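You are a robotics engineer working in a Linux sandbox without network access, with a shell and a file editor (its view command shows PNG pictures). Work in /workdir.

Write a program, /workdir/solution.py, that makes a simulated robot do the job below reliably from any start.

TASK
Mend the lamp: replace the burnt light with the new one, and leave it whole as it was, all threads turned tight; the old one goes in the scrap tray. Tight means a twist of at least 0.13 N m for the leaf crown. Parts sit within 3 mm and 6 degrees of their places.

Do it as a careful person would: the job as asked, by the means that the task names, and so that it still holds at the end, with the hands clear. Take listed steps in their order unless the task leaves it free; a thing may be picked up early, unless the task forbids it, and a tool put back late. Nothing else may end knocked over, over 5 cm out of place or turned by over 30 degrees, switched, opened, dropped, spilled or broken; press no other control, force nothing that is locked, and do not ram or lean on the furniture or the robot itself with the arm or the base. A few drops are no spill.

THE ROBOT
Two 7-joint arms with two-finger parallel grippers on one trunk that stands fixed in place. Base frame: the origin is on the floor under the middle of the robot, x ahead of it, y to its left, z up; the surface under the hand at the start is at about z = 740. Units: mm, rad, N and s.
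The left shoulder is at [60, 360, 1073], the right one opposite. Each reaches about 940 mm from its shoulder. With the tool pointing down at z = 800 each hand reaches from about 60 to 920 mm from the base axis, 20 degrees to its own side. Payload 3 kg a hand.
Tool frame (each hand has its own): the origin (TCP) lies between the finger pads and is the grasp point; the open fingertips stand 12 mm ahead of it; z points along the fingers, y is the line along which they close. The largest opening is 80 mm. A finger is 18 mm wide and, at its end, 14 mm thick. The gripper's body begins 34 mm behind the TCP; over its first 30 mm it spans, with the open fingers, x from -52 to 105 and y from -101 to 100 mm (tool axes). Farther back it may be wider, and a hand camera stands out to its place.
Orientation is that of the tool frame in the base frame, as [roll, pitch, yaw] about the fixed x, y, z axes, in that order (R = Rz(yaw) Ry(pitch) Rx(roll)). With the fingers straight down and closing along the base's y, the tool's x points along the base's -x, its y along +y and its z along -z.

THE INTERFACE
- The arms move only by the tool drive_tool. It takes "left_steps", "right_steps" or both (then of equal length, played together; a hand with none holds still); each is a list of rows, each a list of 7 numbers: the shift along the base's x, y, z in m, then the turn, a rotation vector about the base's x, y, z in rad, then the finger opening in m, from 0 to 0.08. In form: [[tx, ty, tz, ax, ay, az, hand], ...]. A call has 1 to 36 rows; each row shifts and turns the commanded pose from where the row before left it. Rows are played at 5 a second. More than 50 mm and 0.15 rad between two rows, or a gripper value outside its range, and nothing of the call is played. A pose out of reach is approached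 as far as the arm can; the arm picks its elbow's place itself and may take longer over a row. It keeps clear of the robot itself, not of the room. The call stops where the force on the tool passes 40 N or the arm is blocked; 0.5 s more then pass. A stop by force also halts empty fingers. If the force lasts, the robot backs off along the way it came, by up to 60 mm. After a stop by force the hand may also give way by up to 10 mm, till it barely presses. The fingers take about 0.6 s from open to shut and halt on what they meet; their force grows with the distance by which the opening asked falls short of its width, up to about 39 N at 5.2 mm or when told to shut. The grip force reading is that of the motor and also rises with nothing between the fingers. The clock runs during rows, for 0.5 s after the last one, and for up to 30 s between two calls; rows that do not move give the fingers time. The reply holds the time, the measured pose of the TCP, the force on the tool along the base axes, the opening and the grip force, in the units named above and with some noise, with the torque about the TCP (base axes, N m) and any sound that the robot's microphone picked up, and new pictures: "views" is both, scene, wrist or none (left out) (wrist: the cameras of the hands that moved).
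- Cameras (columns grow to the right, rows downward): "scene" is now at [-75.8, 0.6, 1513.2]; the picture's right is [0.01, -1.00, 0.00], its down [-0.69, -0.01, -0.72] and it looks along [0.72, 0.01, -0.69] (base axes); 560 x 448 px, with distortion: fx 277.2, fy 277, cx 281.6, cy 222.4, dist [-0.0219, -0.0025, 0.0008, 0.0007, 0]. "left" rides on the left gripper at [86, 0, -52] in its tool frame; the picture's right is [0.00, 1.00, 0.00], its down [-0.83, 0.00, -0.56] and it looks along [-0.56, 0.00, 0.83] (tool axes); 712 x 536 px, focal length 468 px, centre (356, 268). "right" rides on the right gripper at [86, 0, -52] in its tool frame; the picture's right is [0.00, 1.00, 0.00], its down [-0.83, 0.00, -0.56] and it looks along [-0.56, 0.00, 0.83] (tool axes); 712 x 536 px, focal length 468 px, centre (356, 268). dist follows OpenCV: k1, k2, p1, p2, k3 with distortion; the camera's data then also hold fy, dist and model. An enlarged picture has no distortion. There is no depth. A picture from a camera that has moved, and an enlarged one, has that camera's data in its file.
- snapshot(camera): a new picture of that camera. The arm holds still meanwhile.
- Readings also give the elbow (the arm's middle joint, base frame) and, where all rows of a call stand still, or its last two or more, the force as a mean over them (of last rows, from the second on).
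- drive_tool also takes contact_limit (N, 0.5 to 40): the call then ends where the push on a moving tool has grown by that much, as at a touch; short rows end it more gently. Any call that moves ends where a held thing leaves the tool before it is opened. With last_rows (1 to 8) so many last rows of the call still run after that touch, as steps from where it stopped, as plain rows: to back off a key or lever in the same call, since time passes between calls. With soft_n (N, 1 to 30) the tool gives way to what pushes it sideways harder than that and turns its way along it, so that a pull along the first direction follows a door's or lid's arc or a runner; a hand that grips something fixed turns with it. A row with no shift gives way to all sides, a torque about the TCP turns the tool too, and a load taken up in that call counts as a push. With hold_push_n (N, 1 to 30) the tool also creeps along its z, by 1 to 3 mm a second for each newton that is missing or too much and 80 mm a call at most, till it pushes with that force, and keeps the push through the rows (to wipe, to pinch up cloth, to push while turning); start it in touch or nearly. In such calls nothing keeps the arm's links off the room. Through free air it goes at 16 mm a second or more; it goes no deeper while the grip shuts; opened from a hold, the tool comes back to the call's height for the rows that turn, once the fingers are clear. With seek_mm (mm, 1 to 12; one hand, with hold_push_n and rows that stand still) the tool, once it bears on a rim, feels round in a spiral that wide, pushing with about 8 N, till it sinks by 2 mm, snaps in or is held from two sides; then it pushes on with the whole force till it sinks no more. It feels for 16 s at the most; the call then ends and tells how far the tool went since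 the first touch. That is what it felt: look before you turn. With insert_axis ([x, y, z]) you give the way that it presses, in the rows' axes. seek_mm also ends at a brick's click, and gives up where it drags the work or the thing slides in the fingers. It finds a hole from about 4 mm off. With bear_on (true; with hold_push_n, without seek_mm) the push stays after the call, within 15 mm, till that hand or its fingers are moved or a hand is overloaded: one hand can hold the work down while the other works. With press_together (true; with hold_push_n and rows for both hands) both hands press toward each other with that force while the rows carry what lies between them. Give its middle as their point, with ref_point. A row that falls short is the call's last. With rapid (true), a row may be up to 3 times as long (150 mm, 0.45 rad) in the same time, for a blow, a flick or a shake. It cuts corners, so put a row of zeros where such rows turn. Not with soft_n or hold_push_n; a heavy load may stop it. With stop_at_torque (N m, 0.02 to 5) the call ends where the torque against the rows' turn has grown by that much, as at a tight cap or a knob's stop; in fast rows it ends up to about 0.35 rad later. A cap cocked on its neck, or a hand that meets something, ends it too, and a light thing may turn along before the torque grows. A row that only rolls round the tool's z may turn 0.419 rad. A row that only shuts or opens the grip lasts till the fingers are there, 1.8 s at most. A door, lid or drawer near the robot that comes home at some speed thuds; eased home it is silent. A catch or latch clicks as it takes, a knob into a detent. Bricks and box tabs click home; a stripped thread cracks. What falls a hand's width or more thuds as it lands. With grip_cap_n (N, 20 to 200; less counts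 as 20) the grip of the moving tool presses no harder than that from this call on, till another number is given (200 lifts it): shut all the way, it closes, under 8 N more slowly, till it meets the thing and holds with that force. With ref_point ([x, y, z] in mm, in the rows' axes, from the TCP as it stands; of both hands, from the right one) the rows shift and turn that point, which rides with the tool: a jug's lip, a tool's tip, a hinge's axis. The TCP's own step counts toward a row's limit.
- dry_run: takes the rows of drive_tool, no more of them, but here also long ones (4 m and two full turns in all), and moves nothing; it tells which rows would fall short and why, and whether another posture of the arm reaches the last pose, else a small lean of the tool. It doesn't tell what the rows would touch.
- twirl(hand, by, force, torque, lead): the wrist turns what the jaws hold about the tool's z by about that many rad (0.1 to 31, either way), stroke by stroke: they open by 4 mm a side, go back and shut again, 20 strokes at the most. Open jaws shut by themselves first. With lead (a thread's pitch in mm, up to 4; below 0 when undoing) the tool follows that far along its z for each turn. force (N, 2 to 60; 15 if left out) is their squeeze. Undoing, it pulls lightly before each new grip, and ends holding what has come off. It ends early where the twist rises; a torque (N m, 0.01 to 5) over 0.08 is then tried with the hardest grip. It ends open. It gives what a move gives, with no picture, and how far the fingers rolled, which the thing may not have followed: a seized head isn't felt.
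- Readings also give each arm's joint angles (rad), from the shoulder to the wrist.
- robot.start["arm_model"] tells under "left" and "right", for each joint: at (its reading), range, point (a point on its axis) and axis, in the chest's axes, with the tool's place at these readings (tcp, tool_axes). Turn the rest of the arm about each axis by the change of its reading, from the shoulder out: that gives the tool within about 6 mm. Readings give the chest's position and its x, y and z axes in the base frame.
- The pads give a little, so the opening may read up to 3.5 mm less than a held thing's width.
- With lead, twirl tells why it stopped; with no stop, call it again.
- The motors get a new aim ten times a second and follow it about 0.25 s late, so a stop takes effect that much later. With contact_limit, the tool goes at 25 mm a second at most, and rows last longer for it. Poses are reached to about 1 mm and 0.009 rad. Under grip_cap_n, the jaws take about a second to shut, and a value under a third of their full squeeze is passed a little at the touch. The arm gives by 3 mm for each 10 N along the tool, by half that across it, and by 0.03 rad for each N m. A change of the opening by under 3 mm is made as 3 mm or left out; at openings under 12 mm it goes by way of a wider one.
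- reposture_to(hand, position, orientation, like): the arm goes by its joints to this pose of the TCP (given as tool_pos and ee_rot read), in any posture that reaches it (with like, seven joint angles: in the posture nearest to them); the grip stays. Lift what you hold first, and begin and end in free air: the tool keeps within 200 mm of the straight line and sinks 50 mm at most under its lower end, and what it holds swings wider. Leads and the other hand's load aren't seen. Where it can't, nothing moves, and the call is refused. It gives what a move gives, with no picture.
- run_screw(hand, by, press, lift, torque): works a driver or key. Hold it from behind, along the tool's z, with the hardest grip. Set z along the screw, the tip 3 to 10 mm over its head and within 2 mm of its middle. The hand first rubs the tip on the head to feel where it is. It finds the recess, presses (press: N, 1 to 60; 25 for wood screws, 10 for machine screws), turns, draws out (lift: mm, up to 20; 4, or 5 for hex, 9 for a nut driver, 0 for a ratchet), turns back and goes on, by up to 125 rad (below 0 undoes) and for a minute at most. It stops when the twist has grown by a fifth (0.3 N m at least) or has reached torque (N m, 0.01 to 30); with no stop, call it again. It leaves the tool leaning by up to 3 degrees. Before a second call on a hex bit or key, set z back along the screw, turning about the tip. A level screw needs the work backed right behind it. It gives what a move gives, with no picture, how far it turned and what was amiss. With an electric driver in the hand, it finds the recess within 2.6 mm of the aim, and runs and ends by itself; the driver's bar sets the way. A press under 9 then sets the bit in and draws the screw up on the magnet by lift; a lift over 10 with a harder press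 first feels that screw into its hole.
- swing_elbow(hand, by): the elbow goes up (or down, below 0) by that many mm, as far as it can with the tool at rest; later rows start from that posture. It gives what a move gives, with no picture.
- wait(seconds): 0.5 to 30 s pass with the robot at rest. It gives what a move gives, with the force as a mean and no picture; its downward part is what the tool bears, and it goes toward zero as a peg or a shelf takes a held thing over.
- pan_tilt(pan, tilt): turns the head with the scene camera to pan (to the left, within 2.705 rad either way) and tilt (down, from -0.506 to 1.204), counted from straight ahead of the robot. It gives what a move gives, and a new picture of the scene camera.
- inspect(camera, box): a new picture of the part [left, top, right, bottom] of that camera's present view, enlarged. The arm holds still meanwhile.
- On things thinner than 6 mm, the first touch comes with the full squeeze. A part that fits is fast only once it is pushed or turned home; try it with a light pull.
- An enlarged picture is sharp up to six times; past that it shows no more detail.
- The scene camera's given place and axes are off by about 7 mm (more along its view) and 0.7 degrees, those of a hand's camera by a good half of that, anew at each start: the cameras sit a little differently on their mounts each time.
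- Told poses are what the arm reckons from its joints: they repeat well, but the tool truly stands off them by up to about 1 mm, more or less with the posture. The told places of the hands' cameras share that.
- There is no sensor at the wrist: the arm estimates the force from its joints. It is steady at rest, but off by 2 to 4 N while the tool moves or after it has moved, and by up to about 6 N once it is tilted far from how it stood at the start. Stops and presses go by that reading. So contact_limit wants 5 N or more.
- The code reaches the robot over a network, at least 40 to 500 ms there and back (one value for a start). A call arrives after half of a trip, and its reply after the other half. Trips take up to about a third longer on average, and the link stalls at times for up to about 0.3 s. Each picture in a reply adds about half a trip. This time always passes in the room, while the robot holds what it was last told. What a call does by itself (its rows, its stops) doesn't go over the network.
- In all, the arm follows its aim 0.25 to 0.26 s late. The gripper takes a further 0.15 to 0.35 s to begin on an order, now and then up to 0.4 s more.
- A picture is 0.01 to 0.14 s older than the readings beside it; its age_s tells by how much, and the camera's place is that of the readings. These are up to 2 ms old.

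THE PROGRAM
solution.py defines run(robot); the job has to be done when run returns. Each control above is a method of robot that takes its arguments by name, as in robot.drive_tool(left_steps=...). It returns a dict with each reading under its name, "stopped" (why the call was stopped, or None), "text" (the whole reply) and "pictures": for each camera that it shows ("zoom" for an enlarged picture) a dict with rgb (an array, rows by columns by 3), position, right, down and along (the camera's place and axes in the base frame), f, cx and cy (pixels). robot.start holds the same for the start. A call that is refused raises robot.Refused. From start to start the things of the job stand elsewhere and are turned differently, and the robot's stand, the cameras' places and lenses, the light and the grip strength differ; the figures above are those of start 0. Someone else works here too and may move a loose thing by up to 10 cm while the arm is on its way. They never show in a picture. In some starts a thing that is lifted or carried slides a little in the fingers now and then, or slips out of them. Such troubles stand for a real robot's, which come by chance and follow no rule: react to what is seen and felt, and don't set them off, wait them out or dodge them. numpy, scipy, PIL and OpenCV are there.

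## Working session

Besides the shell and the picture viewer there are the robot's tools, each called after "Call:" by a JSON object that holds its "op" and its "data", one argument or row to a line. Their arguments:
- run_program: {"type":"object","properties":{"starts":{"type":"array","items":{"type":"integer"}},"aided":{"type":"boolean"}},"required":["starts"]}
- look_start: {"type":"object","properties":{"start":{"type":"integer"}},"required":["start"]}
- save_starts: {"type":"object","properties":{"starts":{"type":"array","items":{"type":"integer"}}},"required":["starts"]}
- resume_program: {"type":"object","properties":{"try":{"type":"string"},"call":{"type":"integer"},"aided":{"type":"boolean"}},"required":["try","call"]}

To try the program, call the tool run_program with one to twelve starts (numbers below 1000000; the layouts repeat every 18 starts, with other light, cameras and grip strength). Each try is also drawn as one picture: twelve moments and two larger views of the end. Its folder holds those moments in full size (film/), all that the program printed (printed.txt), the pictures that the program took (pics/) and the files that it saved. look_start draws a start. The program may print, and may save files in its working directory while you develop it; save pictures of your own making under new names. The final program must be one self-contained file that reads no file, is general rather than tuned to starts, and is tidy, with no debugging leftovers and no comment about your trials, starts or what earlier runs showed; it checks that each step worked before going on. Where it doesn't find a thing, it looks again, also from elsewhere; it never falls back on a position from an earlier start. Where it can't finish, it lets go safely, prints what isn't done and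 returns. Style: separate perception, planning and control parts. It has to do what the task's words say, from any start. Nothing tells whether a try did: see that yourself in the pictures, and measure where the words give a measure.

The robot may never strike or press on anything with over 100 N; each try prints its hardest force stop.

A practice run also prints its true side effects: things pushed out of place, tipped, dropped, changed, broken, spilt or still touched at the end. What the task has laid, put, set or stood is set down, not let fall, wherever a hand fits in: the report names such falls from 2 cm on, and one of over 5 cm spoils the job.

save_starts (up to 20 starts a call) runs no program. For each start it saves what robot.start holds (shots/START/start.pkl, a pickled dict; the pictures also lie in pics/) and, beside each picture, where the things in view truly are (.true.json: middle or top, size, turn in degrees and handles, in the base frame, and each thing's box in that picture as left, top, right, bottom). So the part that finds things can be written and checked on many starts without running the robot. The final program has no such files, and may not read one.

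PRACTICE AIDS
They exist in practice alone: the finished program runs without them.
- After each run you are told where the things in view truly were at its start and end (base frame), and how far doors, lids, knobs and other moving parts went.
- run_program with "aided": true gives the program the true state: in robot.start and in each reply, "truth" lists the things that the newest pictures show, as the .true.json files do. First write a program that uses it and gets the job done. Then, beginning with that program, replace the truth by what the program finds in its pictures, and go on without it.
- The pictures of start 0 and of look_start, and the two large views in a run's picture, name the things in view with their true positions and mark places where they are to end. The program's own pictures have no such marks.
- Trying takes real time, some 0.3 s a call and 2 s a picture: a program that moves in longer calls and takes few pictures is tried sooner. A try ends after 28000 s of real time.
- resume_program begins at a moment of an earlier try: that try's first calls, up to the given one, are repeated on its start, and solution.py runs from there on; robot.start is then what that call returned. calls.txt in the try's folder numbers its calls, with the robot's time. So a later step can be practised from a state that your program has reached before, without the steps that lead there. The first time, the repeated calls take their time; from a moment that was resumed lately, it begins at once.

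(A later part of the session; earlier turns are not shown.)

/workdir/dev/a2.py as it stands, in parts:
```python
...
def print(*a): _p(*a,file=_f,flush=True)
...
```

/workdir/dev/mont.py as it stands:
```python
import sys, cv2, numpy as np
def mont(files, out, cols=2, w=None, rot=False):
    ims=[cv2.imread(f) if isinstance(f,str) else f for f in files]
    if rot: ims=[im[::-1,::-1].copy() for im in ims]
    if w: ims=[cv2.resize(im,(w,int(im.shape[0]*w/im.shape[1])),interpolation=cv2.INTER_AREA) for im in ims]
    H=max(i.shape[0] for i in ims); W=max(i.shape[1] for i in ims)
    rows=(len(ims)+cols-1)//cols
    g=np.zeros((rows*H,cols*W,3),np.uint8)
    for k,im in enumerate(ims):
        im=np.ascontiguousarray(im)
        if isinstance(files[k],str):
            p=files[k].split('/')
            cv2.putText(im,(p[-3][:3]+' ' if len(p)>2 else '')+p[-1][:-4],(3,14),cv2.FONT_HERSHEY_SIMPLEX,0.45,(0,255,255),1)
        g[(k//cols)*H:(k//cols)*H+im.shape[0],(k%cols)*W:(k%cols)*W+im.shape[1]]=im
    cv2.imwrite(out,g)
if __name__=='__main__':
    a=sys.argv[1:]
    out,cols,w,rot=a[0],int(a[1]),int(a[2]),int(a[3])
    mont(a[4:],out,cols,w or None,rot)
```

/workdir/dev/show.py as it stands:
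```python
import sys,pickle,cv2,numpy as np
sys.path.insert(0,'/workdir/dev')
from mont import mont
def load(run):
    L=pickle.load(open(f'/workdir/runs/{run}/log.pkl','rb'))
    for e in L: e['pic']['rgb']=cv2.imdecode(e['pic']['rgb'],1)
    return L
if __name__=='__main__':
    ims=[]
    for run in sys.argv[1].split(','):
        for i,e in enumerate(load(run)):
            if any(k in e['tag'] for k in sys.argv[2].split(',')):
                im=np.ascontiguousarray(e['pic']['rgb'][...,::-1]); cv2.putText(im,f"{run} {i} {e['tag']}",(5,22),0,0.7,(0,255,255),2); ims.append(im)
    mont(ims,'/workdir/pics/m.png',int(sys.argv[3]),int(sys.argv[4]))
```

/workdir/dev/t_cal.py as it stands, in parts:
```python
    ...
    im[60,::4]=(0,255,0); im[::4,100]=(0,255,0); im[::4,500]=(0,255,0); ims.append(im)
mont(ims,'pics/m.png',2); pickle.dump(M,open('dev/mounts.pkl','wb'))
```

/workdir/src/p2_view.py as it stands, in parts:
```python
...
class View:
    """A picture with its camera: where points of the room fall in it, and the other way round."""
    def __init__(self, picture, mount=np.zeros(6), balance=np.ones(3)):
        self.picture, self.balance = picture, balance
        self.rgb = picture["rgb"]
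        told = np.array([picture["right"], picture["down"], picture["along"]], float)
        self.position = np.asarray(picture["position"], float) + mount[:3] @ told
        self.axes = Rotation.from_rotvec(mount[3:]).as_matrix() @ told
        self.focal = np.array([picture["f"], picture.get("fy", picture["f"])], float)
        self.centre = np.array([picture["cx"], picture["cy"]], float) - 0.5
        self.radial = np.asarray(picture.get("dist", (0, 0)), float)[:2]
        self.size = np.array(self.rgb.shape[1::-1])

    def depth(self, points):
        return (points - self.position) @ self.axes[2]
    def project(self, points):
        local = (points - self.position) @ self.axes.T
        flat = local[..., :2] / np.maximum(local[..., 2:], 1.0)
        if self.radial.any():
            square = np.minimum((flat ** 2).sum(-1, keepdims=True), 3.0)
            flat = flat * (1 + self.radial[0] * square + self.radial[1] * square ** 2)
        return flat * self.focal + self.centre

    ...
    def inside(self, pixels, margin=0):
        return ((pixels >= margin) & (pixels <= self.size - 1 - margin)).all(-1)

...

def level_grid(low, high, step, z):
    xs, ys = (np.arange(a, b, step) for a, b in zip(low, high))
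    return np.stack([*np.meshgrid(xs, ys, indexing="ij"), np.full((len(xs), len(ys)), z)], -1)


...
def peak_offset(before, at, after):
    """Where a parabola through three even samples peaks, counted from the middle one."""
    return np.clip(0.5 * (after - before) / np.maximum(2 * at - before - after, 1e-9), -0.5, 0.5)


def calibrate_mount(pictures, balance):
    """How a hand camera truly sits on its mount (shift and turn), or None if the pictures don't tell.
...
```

View /workdir/pics/m.png

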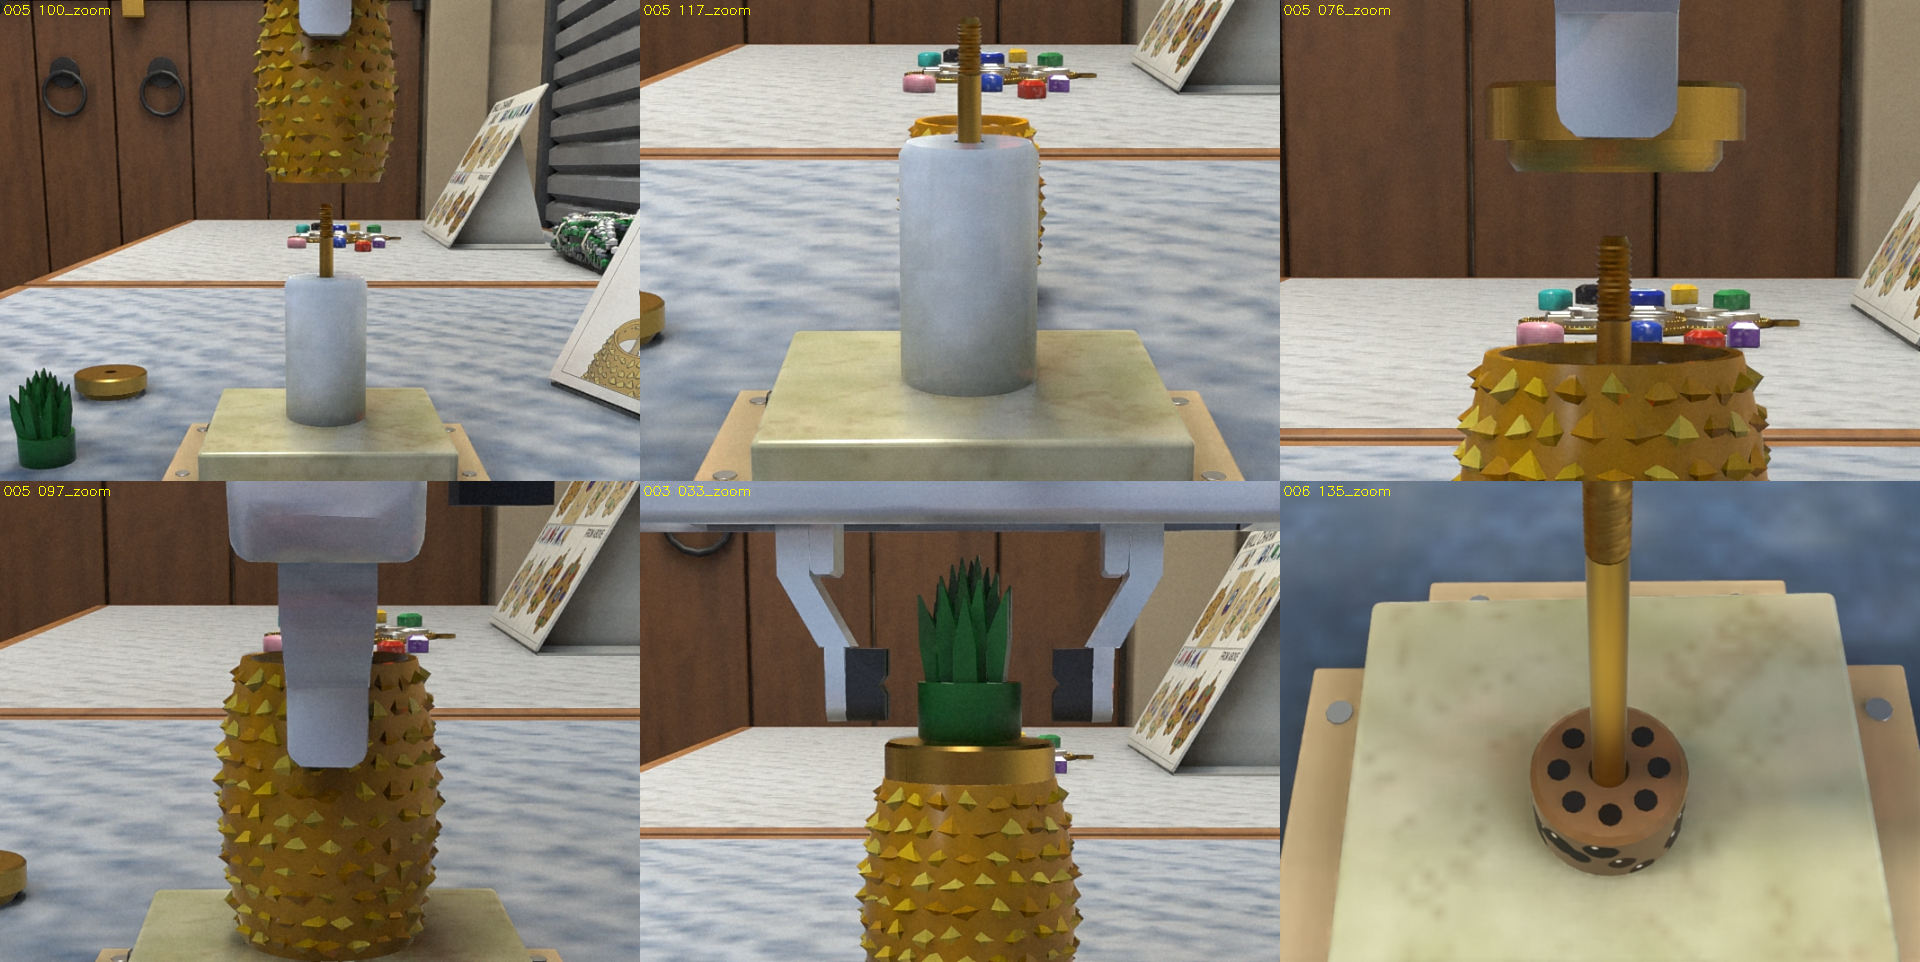

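```bash
cd /workdir && cat > src/p0_head.py <<'E'
"""Mend the pineapple lamp: take it apart, swap the ring light, rebuild it and tighten the crown.

The file has four parts: what is known of the things, perception (pictures to poses), planning
(poses to hand postures and paths) and control (the robot calls and the job itself).
Lengths are in mm, angles in rad, forces in N, all in the base frame unless said otherwise.
"""
import itertools
from dataclasses import dataclass, field
from functools import cached_property

import cv2
import numpy as np
from scipy.optimize import least_squares
from scipy.spatial.transform import Rotation

UP = np.array([0.0, 0.0, 1.0])
TABLE_Z = 740.0
FOOT_TOP = 768.0
ROD_TOP = 859.0


def unit(vectors):
    return vectors / np.maximum(np.linalg.norm(vectors, axis=-1, keepdims=True), 1e-9)


def turn_by(vector):
    return Rotation.from_rotvec(vector).as_matrix()


def heading(angle):
    return np.stack([np.cos(angle), np.sin(angle), np.zeros_like(angle)], -1)


def swing(start, end):
    """The least turn that takes one direction to another, as a rotation vector."""
    cross = np.cross(start, end)
    return unit(cross) * np.arctan2(np.linalg.norm(cross), start @ end)


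@dataclass(frozen=True, eq=False)
class Pose:
    """A frame in the room. A thing's frame lies in the middle of its underside, with z toward its top."""
    place: np.ndarray
    turn: np.ndarray = field(default_factory=lambda: np.eye(3))

    @property
    def axis(self):
        return self.turn[:, 2]

    @property
    def tilt(self):
        return np.arccos(np.clip(self.axis[2], -1, 1))

    def at(self, height):
        return self.place + height * self.axis

    def outward(self, points):
        return points @ self.turn.T + self.place

    def inward(self, points):
        return (points - self.place) @ self.turn

    def __matmul__(self, inner):
        return Pose(self.outward(inner.place), self.turn @ inner.turn)

    def inverse(self):
        return Pose(self.inward(np.zeros(3)), self.turn.T)

    def shifted(self, shift):
        return Pose(self.place + shift, self.turn)

    def turned(self, vector, pivot):
        turn = turn_by(vector)
        return Pose(pivot + turn @ (self.place - pivot), turn @ self.turn)


def standing(xy, z, yaw=0.0):
    return Pose(np.array([xy[0], xy[1], z], float), turn_by(yaw * UP))
E
cat > src/p1_things.py <<'E'


# ======================================================================================
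# The things
# ======================================================================================

@dataclass(frozen=True, eq=False)
class Round:
    """A turned shape. Its corners are (height, radius) pairs."""
    name: str
    outline: tuple      # corners of the outer wall, from the bottom up
    bore: tuple         # corners of the inner wall
    rims: tuple         # the circles that show as edges in a picture
    walls: tuple        # (low, high) stretches of the outer wall whose sides show as edges

    @property
    def height(self):
        return self.outline[-1][0]

    @property
    def radius(self):
        return max(radius for _, radius in self.outline)

    def radius_at(self, height):
        return np.interp(height, *zip(*self.outline))

    def holds(self, points, skin=0.25):
        """Which points (in its own frame) lie in its material."""
        radius, height = np.hypot(points[..., 0], points[..., 1]), points[..., 2]
        return ((height > skin) & (height < self.height - skin) & (radius < self.radius_at(height) - skin)
                & (radius > np.interp(height, *zip(*self.bore)) + skin))

    def edges(self, eye):
        """Points on the edges that an eye sees, and the edges' directions (all in its own frame)."""
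        points, directions = [], []
        for height, radius in self.rims:
            angles = np.linspace(0, 2 * np.pi, int(18 + 2.5 * radius), endpoint=False)
            points.append(radius * heading(angles) + height * UP)
            directions.append(heading(angles + np.pi / 2))
        for (low, high), side in itertools.product(self.walls, (-1, 1)):
            heights = np.arange(low + 1.0, high, 2.5)
            radii = self.radius_at(heights)
            slopes = self.radius_at(heights + 0.5) - self.radius_at(heights - 0.5)
            cosines = (radii + slopes * (eye[2] - heights)) / max(np.hypot(*eye[:2]), 1e-6)
            outward = heading(np.arctan2(eye[1], eye[0]) + side * np.arccos(np.clip(cosines, -1, 1)))
            grazed = np.abs(cosines) < 0.9
            points.append((radii[:, None] * outward + heights[:, None] * UP)[grazed])
            directions.append((slopes[:, None] * outward + UP)[grazed])
        points, directions = np.concatenate(points), np.concatenate(directions)
        sight = points + np.arange(0.5, self.height + self.radius, 0.7)[:, None, None] * unit(eye - points)
        seen = ~self.holds(sight).any(0)
        return points[seen], directions[seen]


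@dataclass(frozen=True, eq=False)
class Block:
    """A box, known in pictures by the outline of its top."""
    name: str
    half: tuple
    height: float
    corner: float

    def edges(self, eye):
        points, directions = [], []
        for along, side in itertools.product((0, 1), (-1, 1)):
            direction, outward = np.eye(3)[along], side * np.eye(3)[1 - along]
            steps = np.linspace(-1, 1, 24)[:, None] * (self.half[along] - self.corner)
            points.append(steps * direction + self.half[1 - along] * outward + self.height * UP)
            directions.append(np.tile(direction, (24, 1)))
        return np.concatenate(points), np.concatenate(directions)


LIGHT = dict(outline=((0, 13), (15, 13)), bore=((0, 3.6), (15, 3.6)),
             rims=((15, 13), (15, 3.6), (0, 13), (0, 3.6)), walls=((0, 15),))
NEW_LIGHT = Round("new light", **LIGHT)
BURNT_LIGHT = Round("burnt light", **LIGHT)
DIFFUSER = Round("frosted diffuser", ((0, 17), (58, 17), (61, 15.5)), ((0, 15), (58, 15), (58.1, 3.6), (61, 3.6)),
                 ((58, 17), (61, 3.6), (0, 17), (0, 15)), ((0, 58),))
SHADE = Round("citrine shade", ((0, 22), (18, 25), (36, 25.5), (54, 24), (72, 21)), ((0, 18.5), (72, 18.5)),
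              ((72, 21), (72, 18.5), (0, 22), (0, 18.5)), ())
COLLAR = Round("brass collar", ((0, 16), (2, 17.5), (5, 17.5), (5.1, 21), (13, 21), (14, 20)), ((0, 3.5), (14, 3.5)),
               ((14, 20), (13, 21), (14, 3.5), (5.1, 21), (0, 16)), ((5, 13),))
CROWN = Round("leaf crown", ((0, 13), (15, 13), (15.1, 11), (33, 12), (45, 3)), ((0, 3), (12, 3), (12.1, -1), (45, -1)),
              ((0, 13), (15, 13), (0, 3)), ((0, 15),))
ROD = Round("rod", ((0, 3), (90, 3), (91, 2.5)), ((0, -1), (91, -1)), ((91, 2.5),), ((20, 75),))
FOOT = Block("marble lamp foot", (50, 50), 28, 5)
TRAY = Block("scrap tray", (55, 45), 22, 12)
E
sed -i '/calibrate_mount.info/d' src/p2_view.py
python3 - <<'E'
s=open('/workdir/src/p2_view.py').read()
s=s.replace('''

def level_grid(''','''
    @cached_property
    def grain(self):
        """For each pixel, the way that an edge runs there (as a doubled angle), from 0 to 1 long."""
        smooth = cv2.GaussianBlur(self.rgb.astype(np.float32), (0, 0), 1.0)
        across, down = (cv2.Sobel(smooth, cv2.CV_32F, k, 1 - k, scale=0.125) for k in (1, 0))
        sums = np.dstack([(across ** 2 - down ** 2).sum(2), 2 * (across * down).sum(2), (across ** 2 + down ** 2).sum(2)])
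        sums = cv2.GaussianBlur(sums, (0, 0), 0.8)
        return sums[..., :2] / (sums[..., 2:] + 25.0)


def level_grid(''',1)
open('/workdir/src/p2_view.py','w').write(s)
E
cat > src/p3_fit.py <<'E'


def edges_in(view, shape, pose):
    """A shape's edge points in the room, with their pixels and the edge normals there."""
    points, directions = shape.edges(pose.inward(view.position))
    pixels = view.project(pose.outward(points))
    along = unit(view.project(pose.outward(points + 0.1 * directions)) - pixels)
    return pose.outward(points), pixels, along[:, ::-1] * [1, -1]


def agreement(shape, pose, views, shifts=np.zeros((1, 3))):
    """How well the pictures' edges follow the shape's (1 at best, about 0 by chance), for each shift."""
    total, count, most = 0.0, 0.0, 0
    for view in views:
        points, _, normals = edges_in(view, shape, pose)
        pixels = view.project(points + shifts[:, None])
        wanted = np.stack([normals[:, 0] ** 2 - normals[:, 1] ** 2, 2 * normals[:, 0] * normals[:, 1]], -1)
        grain = cv2.remap(view.grain, pixels.astype(np.float32), None, cv2.INTER_LINEAR)
        total, count, most = total + (grain * wanted).sum((1, 2)), count + view.inside(pixels).sum(1), most + len(points)
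    return total / np.maximum(count, 0.6 * most)


def nearest_edges(view, pixels, normals, reach):
    """For each pixel, how far along its normal the picture has an edge, and how clear that is (0 to 1)."""
    steps = np.arange(-reach - 1.5, reach + 1.6, 0.5)
    line = pixels[:, None] + steps[:, None] * normals[:, None]
    along = (normals[:, ::-1] * [1, -1])[:, None]
    colours = sum(view.colours(line + k * along) for k in (-1.5, -0.5, 0.5, 1.5)) / 4
    slope = np.linalg.norm(colours[:, 4:] + colours[:, 3:-1] - colours[:, 1:-3] - colours[:, :-4], axis=-1) / 3
    before, at, after, steps = slope[:, :-2], slope[:, 1:-1], slope[:, 2:], steps[3:-3]
    clear = (at >= before) * (at >= after) * at ** 2 / (at ** 2 + 36.0)
    best = np.arange(len(at)), (clear * at ** 0.3 * np.exp(-(steps / reach) ** 2)).argmax(1)
    return steps[best[1]] + peak_offset(before[best], at[best], after[best]), clear[best] * view.inside(pixels, 4)


def leeway(shifts, turns=(0, 0, 0), axes=np.eye(3)):
    """How far a fit may move a pose along and about three axes: a row of shift and turn for each."""
    return np.kron(np.eye(2), axes.T) * np.concatenate([shifts, turns])[:, None]


def refine(shape, pose, views, play):
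    """The pose near the given one at which the shape's edges lie on those in the pictures."""
    moved = np.zeros(len(play))
    for reach in (6, 4, 3, 2, 2):
        pivot, slopes, misses, weights = pose.at(shape.height / 2), [], [], []
        for view in views:
            points, pixels, normals = edges_in(view, shape, pose)
            miss, clear = nearest_edges(view, pixels, normals, reach)
            motion = play[:, None, :3] + np.cross(play[:, None, 3:], points - pivot)
            slopes.append(((view.project(points + 0.01 * motion) - pixels) * normals).sum(-1).T / 0.01)
            misses.append(miss)
            weights.append(clear)
        slopes, misses, weights = map(np.concatenate, (slopes, misses, weights))
        step = np.zeros(len(play))
        for scale in (reach, reach / 2, reach / 4, reach / 4):
            trust = weights / (1 + ((misses - slopes @ step) / scale) ** 2)
            step = np.linalg.solve(slopes.T * trust @ slopes + np.eye(len(play)), slopes.T * trust @ misses - moved)
        moved += step
        pose = pose.turned(step @ play[:, 3:], pivot).shifted(step @ play[:, :3])
    return pose


def disc(reach, step, first=np.eye(3)[0], second=np.eye(3)[1]):
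    """Shifts that cover a disc in the plane of two directions."""
    ticks = step * np.arange(-(reach // step), reach // step + 1)
    grid = np.stack(np.meshgrid(ticks, ticks), -1).reshape(-1, 2)
    return grid[np.hypot(*grid.T) <= reach] @ np.array([first, second])


def best_fit(shape, guesses, shifts, views, play, tries=3):
    """The best pose, and its agreement, among the guesses moved by any of the shifts."""
    scores = np.array([agreement(shape, guess, views, shifts) for guess in guesses])
    fits = []
    for _ in range(tries):
        guess, shift = np.unravel_index(scores.argmax(), scores.shape)
        scores[guess, np.linalg.norm(shifts - shifts[shift], axis=1) < 2.5] = -1
        pose = refine(shape, guesses[guess].shifted(shifts[shift]), views, play)
        fits.append((pose, agreement(shape, pose, views)[0]))
    return max(fits, key=lambda fit: fit[1])
E
cat > dev/lib.py <<'E'
import sys,glob,time,pickle,os
sys.path.insert(0,'/workdir/dev'); os.chdir('/workdir')
from show import load
from mont import mont
for _f in sorted(glob.glob('src/p*.py')): exec(compile(open(_f).read(),_f,'exec'))
np.set_printoptions(suppress=True,precision=2,linewidth=200)
MOUNTS=pickle.load(open('dev/mounts.pkl','rb'))
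BY={s.name:s for s in (NEW_LIGHT,BURNT_LIGHT,DIFFUSER,SHADE,COLLAR,CROWN,FOOT,TRAY)}
def truth(e,name):
    for t in e['truth'] or []:
        if t['name']==name and 'centre' in t: return t
def frames(pat):
    for f in sorted(glob.glob(f'runs/{pat}/log.pkl')):
        run=f.split('/')[1]; L=load(run)
        if run not in MOUNTS:
            MOUNTS[run]=calibrate_mount([e['pic'] for e in L if e['side']=='left' and e['tag'] in('start','cal')],np.ones(3)); pickle.dump(MOUNTS,open('dev/mounts.pkl','wb'))
        for i,e in enumerate(L):
            if e['side']=='left':
                e['run'],e['i']=run,i; e['view']=View(e['pic'],MOUNTS[run] if MOUNTS[run] is not None else np.zeros(6)); yield e
def crop(view,items,text='',size=320,half=None):
    pts=[edges_in(view,s,p)[1] for s,p in items]; a=np.concatenate(pts); c=(a.min(0)+a.max(0))/2; h=half or max(40,np.ptp(a,axis=0).max()*0.6)
    k=size/2/h; im=cv2.warpAffine(np.ascontiguousarray(view.rgb[...,::-1]),np.array([[k,0,size/2-k*c[0]],[0,k,size/2-k*c[1]]]),(size,size),flags=cv2.INTER_CUBIC)
    for q in (a-c)*k+size/2: cv2.circle(im,tuple(int(v) for v in np.round(q*16)),14,(255,0,255),-1,cv2.LINE_AA,4)
    cv2.putText(im,text,(3,13),0,0.42,(0,255,255),1,cv2.LINE_AA); return im
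E
cat > dev/t_prof.py <<'E'
from lib import *
# mean radial edge strength about the fitted axis, at the top plane and the bottom plane
import collections
prof=collections.defaultdict(list); ims=[]; rr=np.arange(1,28,0.1)
for e in frames('009*'):
    k,_,name=e['tag'].partition(' ')
    if k not in('hover','parked','open','seated') or name not in BY: continue
    t=truth(e,name); s=BY[name]
    if not t or t['tilt']>0 or np.hypot(*(np.array(t['centre'])-e['p'])[:2])>10: continue
    g=standing(t['centre'],t['foot_top_z'][0]); v=e['view']
    p,q=best_fit(s,[g],disc(5,1),[v],leeway((5,5,.01)),1)
    prof[name,'q'].append([q,*(p.place-g.place)])
    if e['run'].endswith('t8') and k!='open': ims.append(crop(v,[(s,p)],f"{e['tag']} {q:.2f}"))
    for z in {s.height if s is not CROWN else 15,0}:
        a=np.linspace(0,2*np.pi,120); P=p.outward(rr[:,None,None]*heading(a)+z*UP)
        c=v.colours(v.project(P)); g_=np.linalg.norm(c[4:]-c[:-4],axis=-1)
        d=unit((v.position-p.place)[:2]); cs=heading(a)[:,:2]@d
        prof[name,z,'near'].append(np.sqrt(g_[:,cs>0.6]).mean(1)); prof[name,z,'far'].append(np.sqrt(g_[:,cs<-0.5]).mean(1)); prof[name,z,'side'].append(np.sqrt(g_[:,abs(cs-.35)<0.25]).mean(1))
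from scipy.signal import find_peaks
for k in sorted(prof,key=str):
    a=np.array(prof[k])
    if k[1]=='q': print(k,len(a),a.mean(0),a.std(0),a.min(0)[0]); continue
    m=a.mean(0); i,pr=find_peaks(m,prominence=0.35); print(k,[(round(rr[j+2],1),round(float(m[j]),1)) for j in i])
mont(ims,'pics/m.png',6)
E
time python3 dev/t_prof.py | sed 's/np.float64//g'
```

```text
('brass collar', 'q') 67 [ 0.8  -0.45  0.12  0.  ] [0.06 0.59 0.73 0.  ] 0.6293443359378852
('brass collar', 0, 'far') [((3.5), 3.8), ((6.4), 4.2), ((25.3), 3.8)]
('brass collar', 0, 'near') [((20.0), 7.4)]
('brass collar', 0, 'side') [((1.8), 6.3), ((21.6), 7.6)]
('brass collar', 14, 'far') [((3.1), 7.1), ((20.4), 4.8)]
('brass collar', 14, 'near') [((4.1), 9.9), ((20.1), 4.7), ((21.1), 10.9), ((22.2), 5.2)]
('brass collar', 14, 'side') [((3.7), 10.5), ((20.7), 10.6)]
('burnt light', 'q') 6 [ 0.56  0.07 -0.02 -0.  ] [0.13 0.66 0.65 0.  ] 0.42313710100642227
('burnt light', 0, 'far') [((6.2), 2.8), ((13.1), 2.8), ((16.4), 3.4)]
('burnt light', 0, 'near') [((5.8), 2.6), ((8.3), 2.9), ((13.1), 5.1), ((14.1), 5.6)]
('burnt light', 0, 'side') [((5.9), 4.2), ((10.0), 4.2), ((14.2), 4.1)]
('burnt light', 15, 'far') [((3.5), 3.4), ((6.9), 3.3), ((10.7), 3.5), ((12.8), 3.5), ((13.7), 4.4)]
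('burnt light', 15, 'near') [((3.7), 6.3), ((7.0), 4.0), ((10.6), 3.6), ((12.9), 5.0), ((14.2), 5.1)]
('burnt light', 15, 'side') [((3.7), 5.9), ((7.2), 3.0), ((10.2), 2.7), ((13.0), 4.6), ((14.0), 5.2), ((24.5), 2.3)]
('citrine shade', 'q') 70 [ 0.54 -0.08  0.44 -0.  ] [0.06 0.84 1.12 0.  ] 0.4301186585951844
('citrine shade', 0, 'far') [((19.3), 2.6)]
('citrine shade', 0, 'near') [((10.1), 4.4), ((14.0), 4.0)]
('citrine shade', 0, 'side') [((14.2), 3.7)]
('citrine shade', 72, 'far') [((21.3), 3.3)]
('citrine shade', 72, 'near') [((18.7), 7.6), ((21.0), 5.4), ((22.1), 5.3)]
('citrine shade', 72, 'side') [((17.0), 4.2), ((18.6), 6.3), ((20.9), 5.9), ((22.7), 4.5)]
('frosted diffuser', 'q') 61 [ 0.77  0.38 -0.24  0.  ] [0.11 0.43 0.66 0.  ] 0.5629806456704092
('frosted diffuser', 0, 'far') [((11.5), 2.1), ((19.6), 2.2)]
('frosted diffuser', 0, 'near') [((7.2), 2.8), ((14.6), 2.7), ((16.8), 5.2)]
('frosted diffuser', 0, 'side') [((12.4), 2.5), ((17.2), 5.6)]
('frosted diffuser', 61, 'far') [((4.2), 8.1), ((16.0), 4.8), ((16.8), 5.3)]
('frosted diffuser', 61, 'near') [((3.2), 11.7), ((15.0), 6.3), ((17.6), 4.2)]
('frosted diffuser', 61, 'side') [((3.5), 12.5), ((15.3), 6.4), ((17.1), 9.9)]
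('leaf crown', 'q') 55 [ 0.46  0.17  0.1  -0.  ] [0.09 0.68 0.74 0.  ] 0.3300816680915892
('leaf crown', 0, 'far') []
('leaf crown', 0, 'near') [((4.0), 2.1), ((12.9), 3.2), ((20.8), 3.0)]
('leaf crown', 0, 'side') [((12.9), 3.9), ((20.5), 3.2), ((21.4), 3.4)]
('leaf crown', 15, 'far') []
('leaf crown', 15, 'near') [((13.1), 2.9)]
('leaf crown', 15, 'side') [((7.7), 2.6), ((13.1), 5.5), ((22.3), 2.7)]
('new light', 'q') 12 [ 0.71  0.16  0.24 -0.  ] [0.12 0.55 0.8  0.  ] 0.5558101127924947
('new light', 0, 'far') [((3.7), 4.9), ((7.0), 3.5), ((10.9), 3.2), ((18.1), 4.4)]
('new light', 0, 'near') [((4.4), 3.2), ((7.8), 3.0), ((9.5), 2.8), ((11.5), 4.6), ((12.7), 5.8), ((14.2), 7.1)]
('new light', 0, 'side') [((6.1), 3.1), ((8.7), 3.0), ((14.2), 7.9)]
('new light', 15, 'far') [((3.5), 8.4), ((7.0), 4.1), ((10.6), 3.5), ((13.6), 6.9)]
('new light', 15, 'near') [((3.7), 11.8), ((7.1), 4.0), ((10.6), 3.6), ((13.0), 5.6), ((14.4), 9.5)]
('new light', 15, 'side') [((2.4), 4.4), ((3.6), 11.1), ((6.9), 4.4), ((10.7), 4.0), ((13.0), 6.4), ((14.2), 10.1)]
real	0m25.341s
user	0m24.674s
sys	0m0.637s
```

View /workdir/pics/m.png

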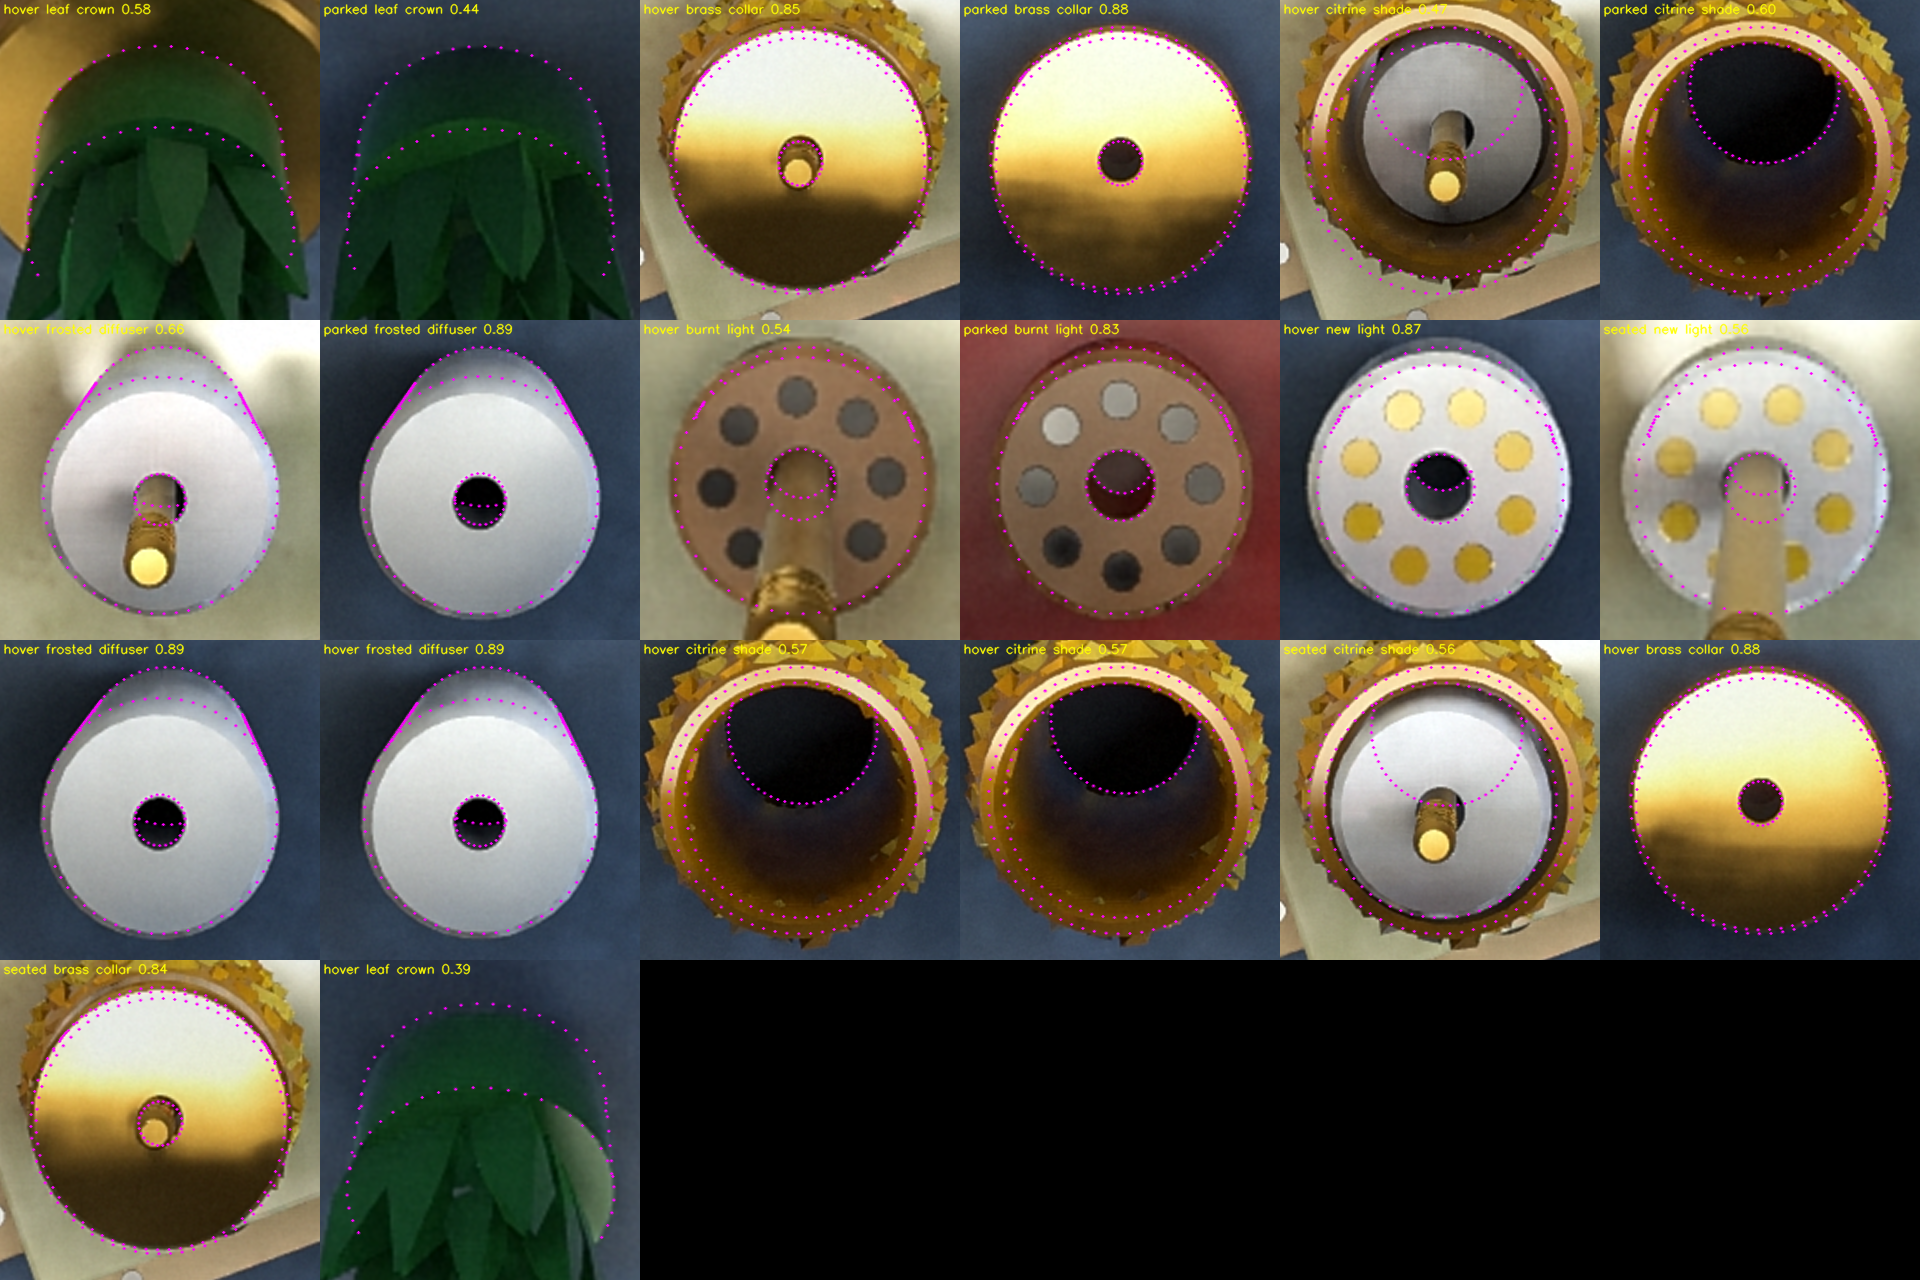

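```bash
cd /workdir && python3 - <<'E'
import re
s=open('src/p1_things.py').read()
a=s.index('    def holds('); b=s.index('    def edges(self, eye):')
s=s[:a]+'''    def hides(self, points, eye, skin=0.2):
        """Which points its material hides from an eye (all in its own frame)."""
        toward, span = unit(eye - points), np.hypot(self.height / 2, self.radius)
        nearest = ((self.height / 2 * UP - points) * toward).sum(-1)
        sight = points + np.maximum(nearest + np.arange(-span, span, 0.8)[:, None], 0.4)[..., None] * toward
        radius, height = np.hypot(sight[..., 0], sight[..., 1]), sight[..., 2]
        return ((height > skin) & (height < self.height - skin) & (radius < self.radius_at(height) - skin)
                & (radius > np.interp(height, *zip(*self.bore)) + skin)).any(0)

'''+s[b:]
s=s.replace('''        sight = points + np.arange(0.5, self.height + self.radius, 0.7)[:, None, None] * unit(eye - points)
        seen = ~self.holds(sight).any(0)
''','''        seen = ~self.hides(points, eye)
''')
s=s.replace("heights = np.arange(low + 1.0, high, 2.5)","heights = np.arange(low + 1.0, high, 1.6 / max(np.hypot(*unit(eye)[:2]), 0.1))")
a=s.index('LIGHT = dict')
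s=s[:a]+'''LIGHT = dict(outline=((0, 14), (14, 14), (15, 13)), bore=((0, 3.6), (15, 3.6)),
             rims=((14, 14), (15, 3.6), (0, 14), (0, 3.6)), walls=((0, 14),))
NEW_LIGHT = Round("new light", **LIGHT)
BURNT_LIGHT = Round("burnt light", **LIGHT)
DIFFUSER = Round("frosted diffuser", ((0, 17.2), (59, 17.2), (61, 15.3)), ((0, 15), (58, 15), (58.1, 3.7), (61, 3.7)),
                 ((59, 17.2), (61, 15.3), (61, 3.7), (0, 17.2), (0, 15)), ((0, 58),))
SHADE = Round("citrine shade", ((0, 22), (18, 25), (36, 25.5), (54, 24), (72, 20.8)), ((0, 18.4), (72, 18.4)),
              ((72, 20.8), (72, 18.4), (0, 22), (0, 18.4)), ())
COLLAR = Round("brass collar", ((0, 16), (2, 17.5), (5, 17.5), (5.1, 21.3), (13, 21.3), (14, 20.6)), ((0, 3.6), (14, 3.6)),
               ((14, 20.6), (14, 3.6), (5.1, 21.3), (0, 16)), ((5, 13),))
CROWN = Round("leaf crown", ((0, 13), (14, 13), (14.1, 11), (33, 13), (45, 3)), ((0, 3), (12, 3), (12.1, -1), (45, -1)),
              ((0, 13), (14, 13), (0, 3)), ((0, 14),))
ROD = Round("rod", ((0, 3), (90, 3), (91, 2.3)), ((0, -1), (91, -1)), ((91, 2.3),), ((20, 75),))
FOOT = Block("marble lamp foot", (50, 50), 28, 5)
TRAY = Block("scrap tray", (55, 45), 22, 12)
'''
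open('src/p1_things.py','w').write(s)
s=open('src/p3_fit.py').read()
s=s.replace('''    pixels = view.project(pose.outward(points))
    along = unit(view.project(pose.outward(points + 0.1 * directions)) - pixels)
    return pose.outward(points), pixels, along[:, ::-1] * [1, -1]
''','''    points, directions = pose.outward(points), directions @ pose.turn.T
    for other, where in view.known.items():
        if other is not shape:
            seen = ~other.hides(where.inward(points), where.inward(view.position))
            points, directions = points[seen], directions[seen]
    pixels = view.project(points)
    return points, pixels, unit(view.project(points + 0.1 * directions) - pixels)[:, ::-1] * [1, -1]
''')
open('src/p3_fit.py','w').write(s)
s=open('src/p2_view.py').read()
s=s.replace("        self.size = np.array(self.rgb.shape[1::-1])\n","        self.size = np.array(self.rgb.shape[1::-1])\n        self.known = {}     # round things, with their poses, that may hide others\n")
open('src/p2_view.py','w').write(s)
E
cat > dev/t_prof.py <<'E'
from lib import *
import collections,dataclasses
F=collections.defaultdict(list)
for e in frames('009*'):
    k,_,name=e['tag'].partition(' ')
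    if k not in('hover','parked','open','seated','shut','lifted','carried') or name not in BY: continue
    t=truth(e,name); s=BY[name]
    if not t or t['tilt']>0 or np.hypot(*(np.array(t['centre'])-e['p'])[:2])>10: continue
    if s is SHADE and abs(t['foot_top_z'][0]-768)<3: continue
    F[name].append([e['view'],standing(t['centre'],t['foot_top_z'][0])])
for name,fr in F.items():
    s=BY[name]; fr=fr[::max(1,len(fr)//45)]
    for it in range(2):
        n=len(s.rims); H=np.diag([1.,30]*n); b=np.zeros(2*n); Q=[]; cl=np.zeros(n); cnt=np.zeros(n)
        for f in fr:
            v=f[0]; p,q=best_fit(s,[f[1]],disc(4,1),[v],leeway((5,5,.01)),1); Q.append(q); A=[];B=[];m=[];w=[]
            for j,rim in enumerate(s.rims):
                P,px,N=edges_in(v,dataclasses.replace(s,rims=(rim,),walls=()),p)
                if len(P)==0: continue
                mi,c=nearest_edges(v,px,N,3); d=lambda D:((v.project(P+0.01*D)-px)*N).sum(-1)/0.01
                a=np.zeros((len(P),2*n)); a[:,2*j]=d(unit(P-p.at(rim[0]))); a[:,2*j+1]=d(UP); cl[j]+=c.sum(); cnt[j]+=len(c)
                A.append(a); B.append(np.stack([d(x) for x in np.eye(3)],1)); m.append(mi); w.append(c/(1+(mi/1.5)**2))
            A,B,m,w=map(np.concatenate,(A,B,m,w)); K=np.linalg.inv(B.T*w@B+np.diag([0,0,4.])); AB=A.T*w@B
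            H+=A.T*w@A-AB@K@AB.T; b+=A.T*w@m-AB@K@(B.T*w@m)
        x=np.linalg.solve(H,b).reshape(-1,2); 
        xr=np.linalg.solve(H[::2,::2],b[::2])
        print(name,len(fr),'q',np.round([np.mean(Q),min(Q)],2),[f'({z},{r:.2f}) dr {x[j,0]:.2f} dz {x[j,1]:.2f} | {xr[j]:.2f} clear {cl[j]/max(cnt[j],1):.2f}' for j,(z,r) in enumerate(s.rims) if cnt[j]])
        break
E
time python3 dev/t_prof.py | sed 's/np.float64//g'
```

```text
leaf crown 88 q [0.54 0.22] ['(0,13.00) dr -0.02 dz 0.19 | -0.04 clear 0.75', '(14,13.00) dr 0.08 dz -0.14 | 0.17 clear 0.73']
brass collar 56 q [0.86 0.72] ['(14,20.60) dr -0.01 dz 0.18 | 0.01 clear 0.79', '(14,3.60) dr -0.01 dz 0.07 | -0.01 clear 0.95', '(5.1,21.30) dr 0.03 dz -0.46 | 0.10 clear 0.89']
citrine shade 77 q [0.57 0.48] ['(72,20.80) dr 0.03 dz -0.36 | -0.01 clear 0.54', '(72,18.40) dr 0.08 dz -0.23 | 0.04 clear 0.58', '(0,18.40) dr -0.08 dz 0.45 | 0.11 clear 0.67']
frosted diffuser 54 q [0.78 0.6 ] ['(59,17.20) dr 0.10 dz -0.62 | 0.02 clear 0.69', '(61,15.30) dr 0.19 dz -0.05 | 0.16 clear 0.77', '(61,3.70) dr 0.05 dz -0.08 | 0.04 clear 0.95', '(0,17.20) dr 0.17 dz 0.50 | 0.08 clear 0.93', '(0,15.00) dr -0.04 dz 0.01 | 0.04 clear 0.69']
new light 20 q [0.81 0.63] ['(14,14.00) dr 0.07 dz -0.23 | 0.05 clear 0.91', '(15,3.60) dr -0.00 dz 0.07 | -0.00 clear 0.96', '(0,14.00) dr 0.03 dz 0.04 | -0.00 clear 0.99', '(0,3.60) dr 0.14 dz 0.14 | 0.20 clear 0.83']
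burnt light 10 q [0.61 0.37] ['(14,14.00) dr 0.02 dz -0.11 | 0.01 clear 0.85', '(15,3.60) dr 0.03 dz 0.01 | 0.03 clear 0.77', '(0,14.00) dr 0.02 dz 0.01 | 0.00 clear 0.96', '(0,3.60) dr 0.17 dz 0.05 | 0.19 clear 0.64']
real	0m24.940s
user	0m22.527s
sys	0m2.607s
```

```bash
cd /workdir && sed -i 's/((0, 17.2), (59, 17.2), (61, 15.3))/((0, 17.3), (58.5, 17.3), (61, 15.5))/; s/((59, 17.2), (61, 15.3), (61, 3.7), (0, 17.2), (0, 15))/((58.5, 17.3), (61, 15.5), (61, 3.7), (0, 17.3), (0, 15))/; s/(5, 17.5), (5.1, 21.3)/(4.9, 17.5), (5, 21.3)/; s/(5.1, 21.3), (0, 16)/(5, 21.3), (0, 16)/' src/p1_things.py
cat > dev/t_hand.py <<'E'
from lib import *
import collections
R=collections.defaultdict(list); bad=[]; ref=None
for e in frames('009*'):
    k,_,name=e['tag'].partition(' '); v=e['view']; tool=Pose(e['p'],e['R'])
    t=truth(e,'marble lamp foot')
    if t and t['tilt']==0 and k in('hover','over','lifted','seated') and np.hypot(*(np.array(t['centre'])-e['p'])[:2])<10 and 'crown' not in name:
        g=standing(t['centre'],740); p,q=best_fit(FOOT,[g],disc(4,1),[v],leeway((5,5,2),(0,0,.03)),1)
        R['foot '+k].append([q,*(p.place-g.place),0,0])
        if k=='hover':
            r,q2=best_fit(ROD,[p.shifted(28*UP)],disc(3,.5),[v],leeway((5,5,.01)),1); R['rod-foot'].append([q2,*(r.place-p.place-28*UP),0,0])
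            R[e['run']].append([q,*(p.place-g.place),*(r.place-p.place)[:2]])
            if e['run'].endswith('t8') and 'diff' in name: bad+= [(9,crop(v,[(FOOT,p)])),(9,crop(v,[(ROD,r)]))]
    if name not in BY: continue
    t=truth(e,name); s=BY[name]
    if k in('shut','off'): ref=tool.inverse()@standing(t['centre'],t['centre'][2]-s.height/2) if t and e['gap']>20 else None
    if k not in('lifted','carried','over') or ref is None or not t or e['gap']<20: continue
    g=tool@ref; t0=time.time()
    p,q=best_fit(s,[g.turned(a*e['R'][:,1],e['p']) for a in np.arange(-4,5)*0.1],disc(12,1,e['R'][:,0],e['R'][:,2]),[v],leeway((5,2,5),(.03,.2,.03),e['R']),4)
    d=p.at(s.height/2)-t['centre']; ty=np.degrees(swing(UP,p.axis)@e['R'][:,1]); dt=np.degrees(p.tilt)-t['tilt']
    R[name].append([q,*d,dt,ty if t['tilt']==0 else 0])
    bad.append((np.linalg.norm(d)/2+abs(dt)/2,crop(v,[(s,p)],f"{e['run'][9:]}:{e['i']} q{q:.2f} {d.round(1)} {np.degrees(p.tilt):.1f}/{t['tilt']}")))
for k in sorted(R): a=np.array(R[k]); print(k,len(a),'mean',a.mean(0),'sd',a.std(0),'minq',a[:,0].min().round(2))
print(time.time()-t0)
bad.sort(key=lambda b:-b[0]); mont([b[1] for b in bad[:18]],'pics/m.png',6)
E
time python3 dev/t_hand.py
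```

```text
Traceback (most recent call last):
  File "/workdir/dev/t_hand.py", line 19, in <module>
    p,q=best_fit(s,[g.turned(a*e['R'][:,1],e['p']) for a in np.arange(-4,5)*0.1],disc(12,1,e['R'][:,0],e['R'][:,2]),[v],leeway((5,2,5),(.03,.2,.03),e['R']),4)
        ~~~~~~~~^^^^^^^^^^^^^^^^^^^^^^^^^^^^^^^^^^^^^^^^^^^^^^^^^^^^^^^^^^^^^^^^^^^^^^^^^^^^^^^^^^^^^^^^^^^^^^^^^^^^^^^^^^^^^^^^^^^^^^^^^^^^^^^^^^^^^^^^^^^^^^
  File "src/p3_fit.py", line 76, in best_fit
    scores = np.array([agreement(shape, guess, views, shifts) for guess in guesses])
                       ~~~~~~~~~^^^^^^^^^^^^^^^^^^^^^^^^^^^^^
  File "src/p3_fit.py", line 22, in agreement
    grain = cv2.remap(view.grain, pixels.astype(np.float32), None, cv2.INTER_LINEAR)
cv2.error: OpenCV(4.12.0) /io/opencv/modules/imgproc/src/imgwarp.cpp:1703: error: (-215:Assertion failed) !_map1.empty() in function 'remap'


real	0m6.638s
user	0m6.553s
sys	0m0.319s
```

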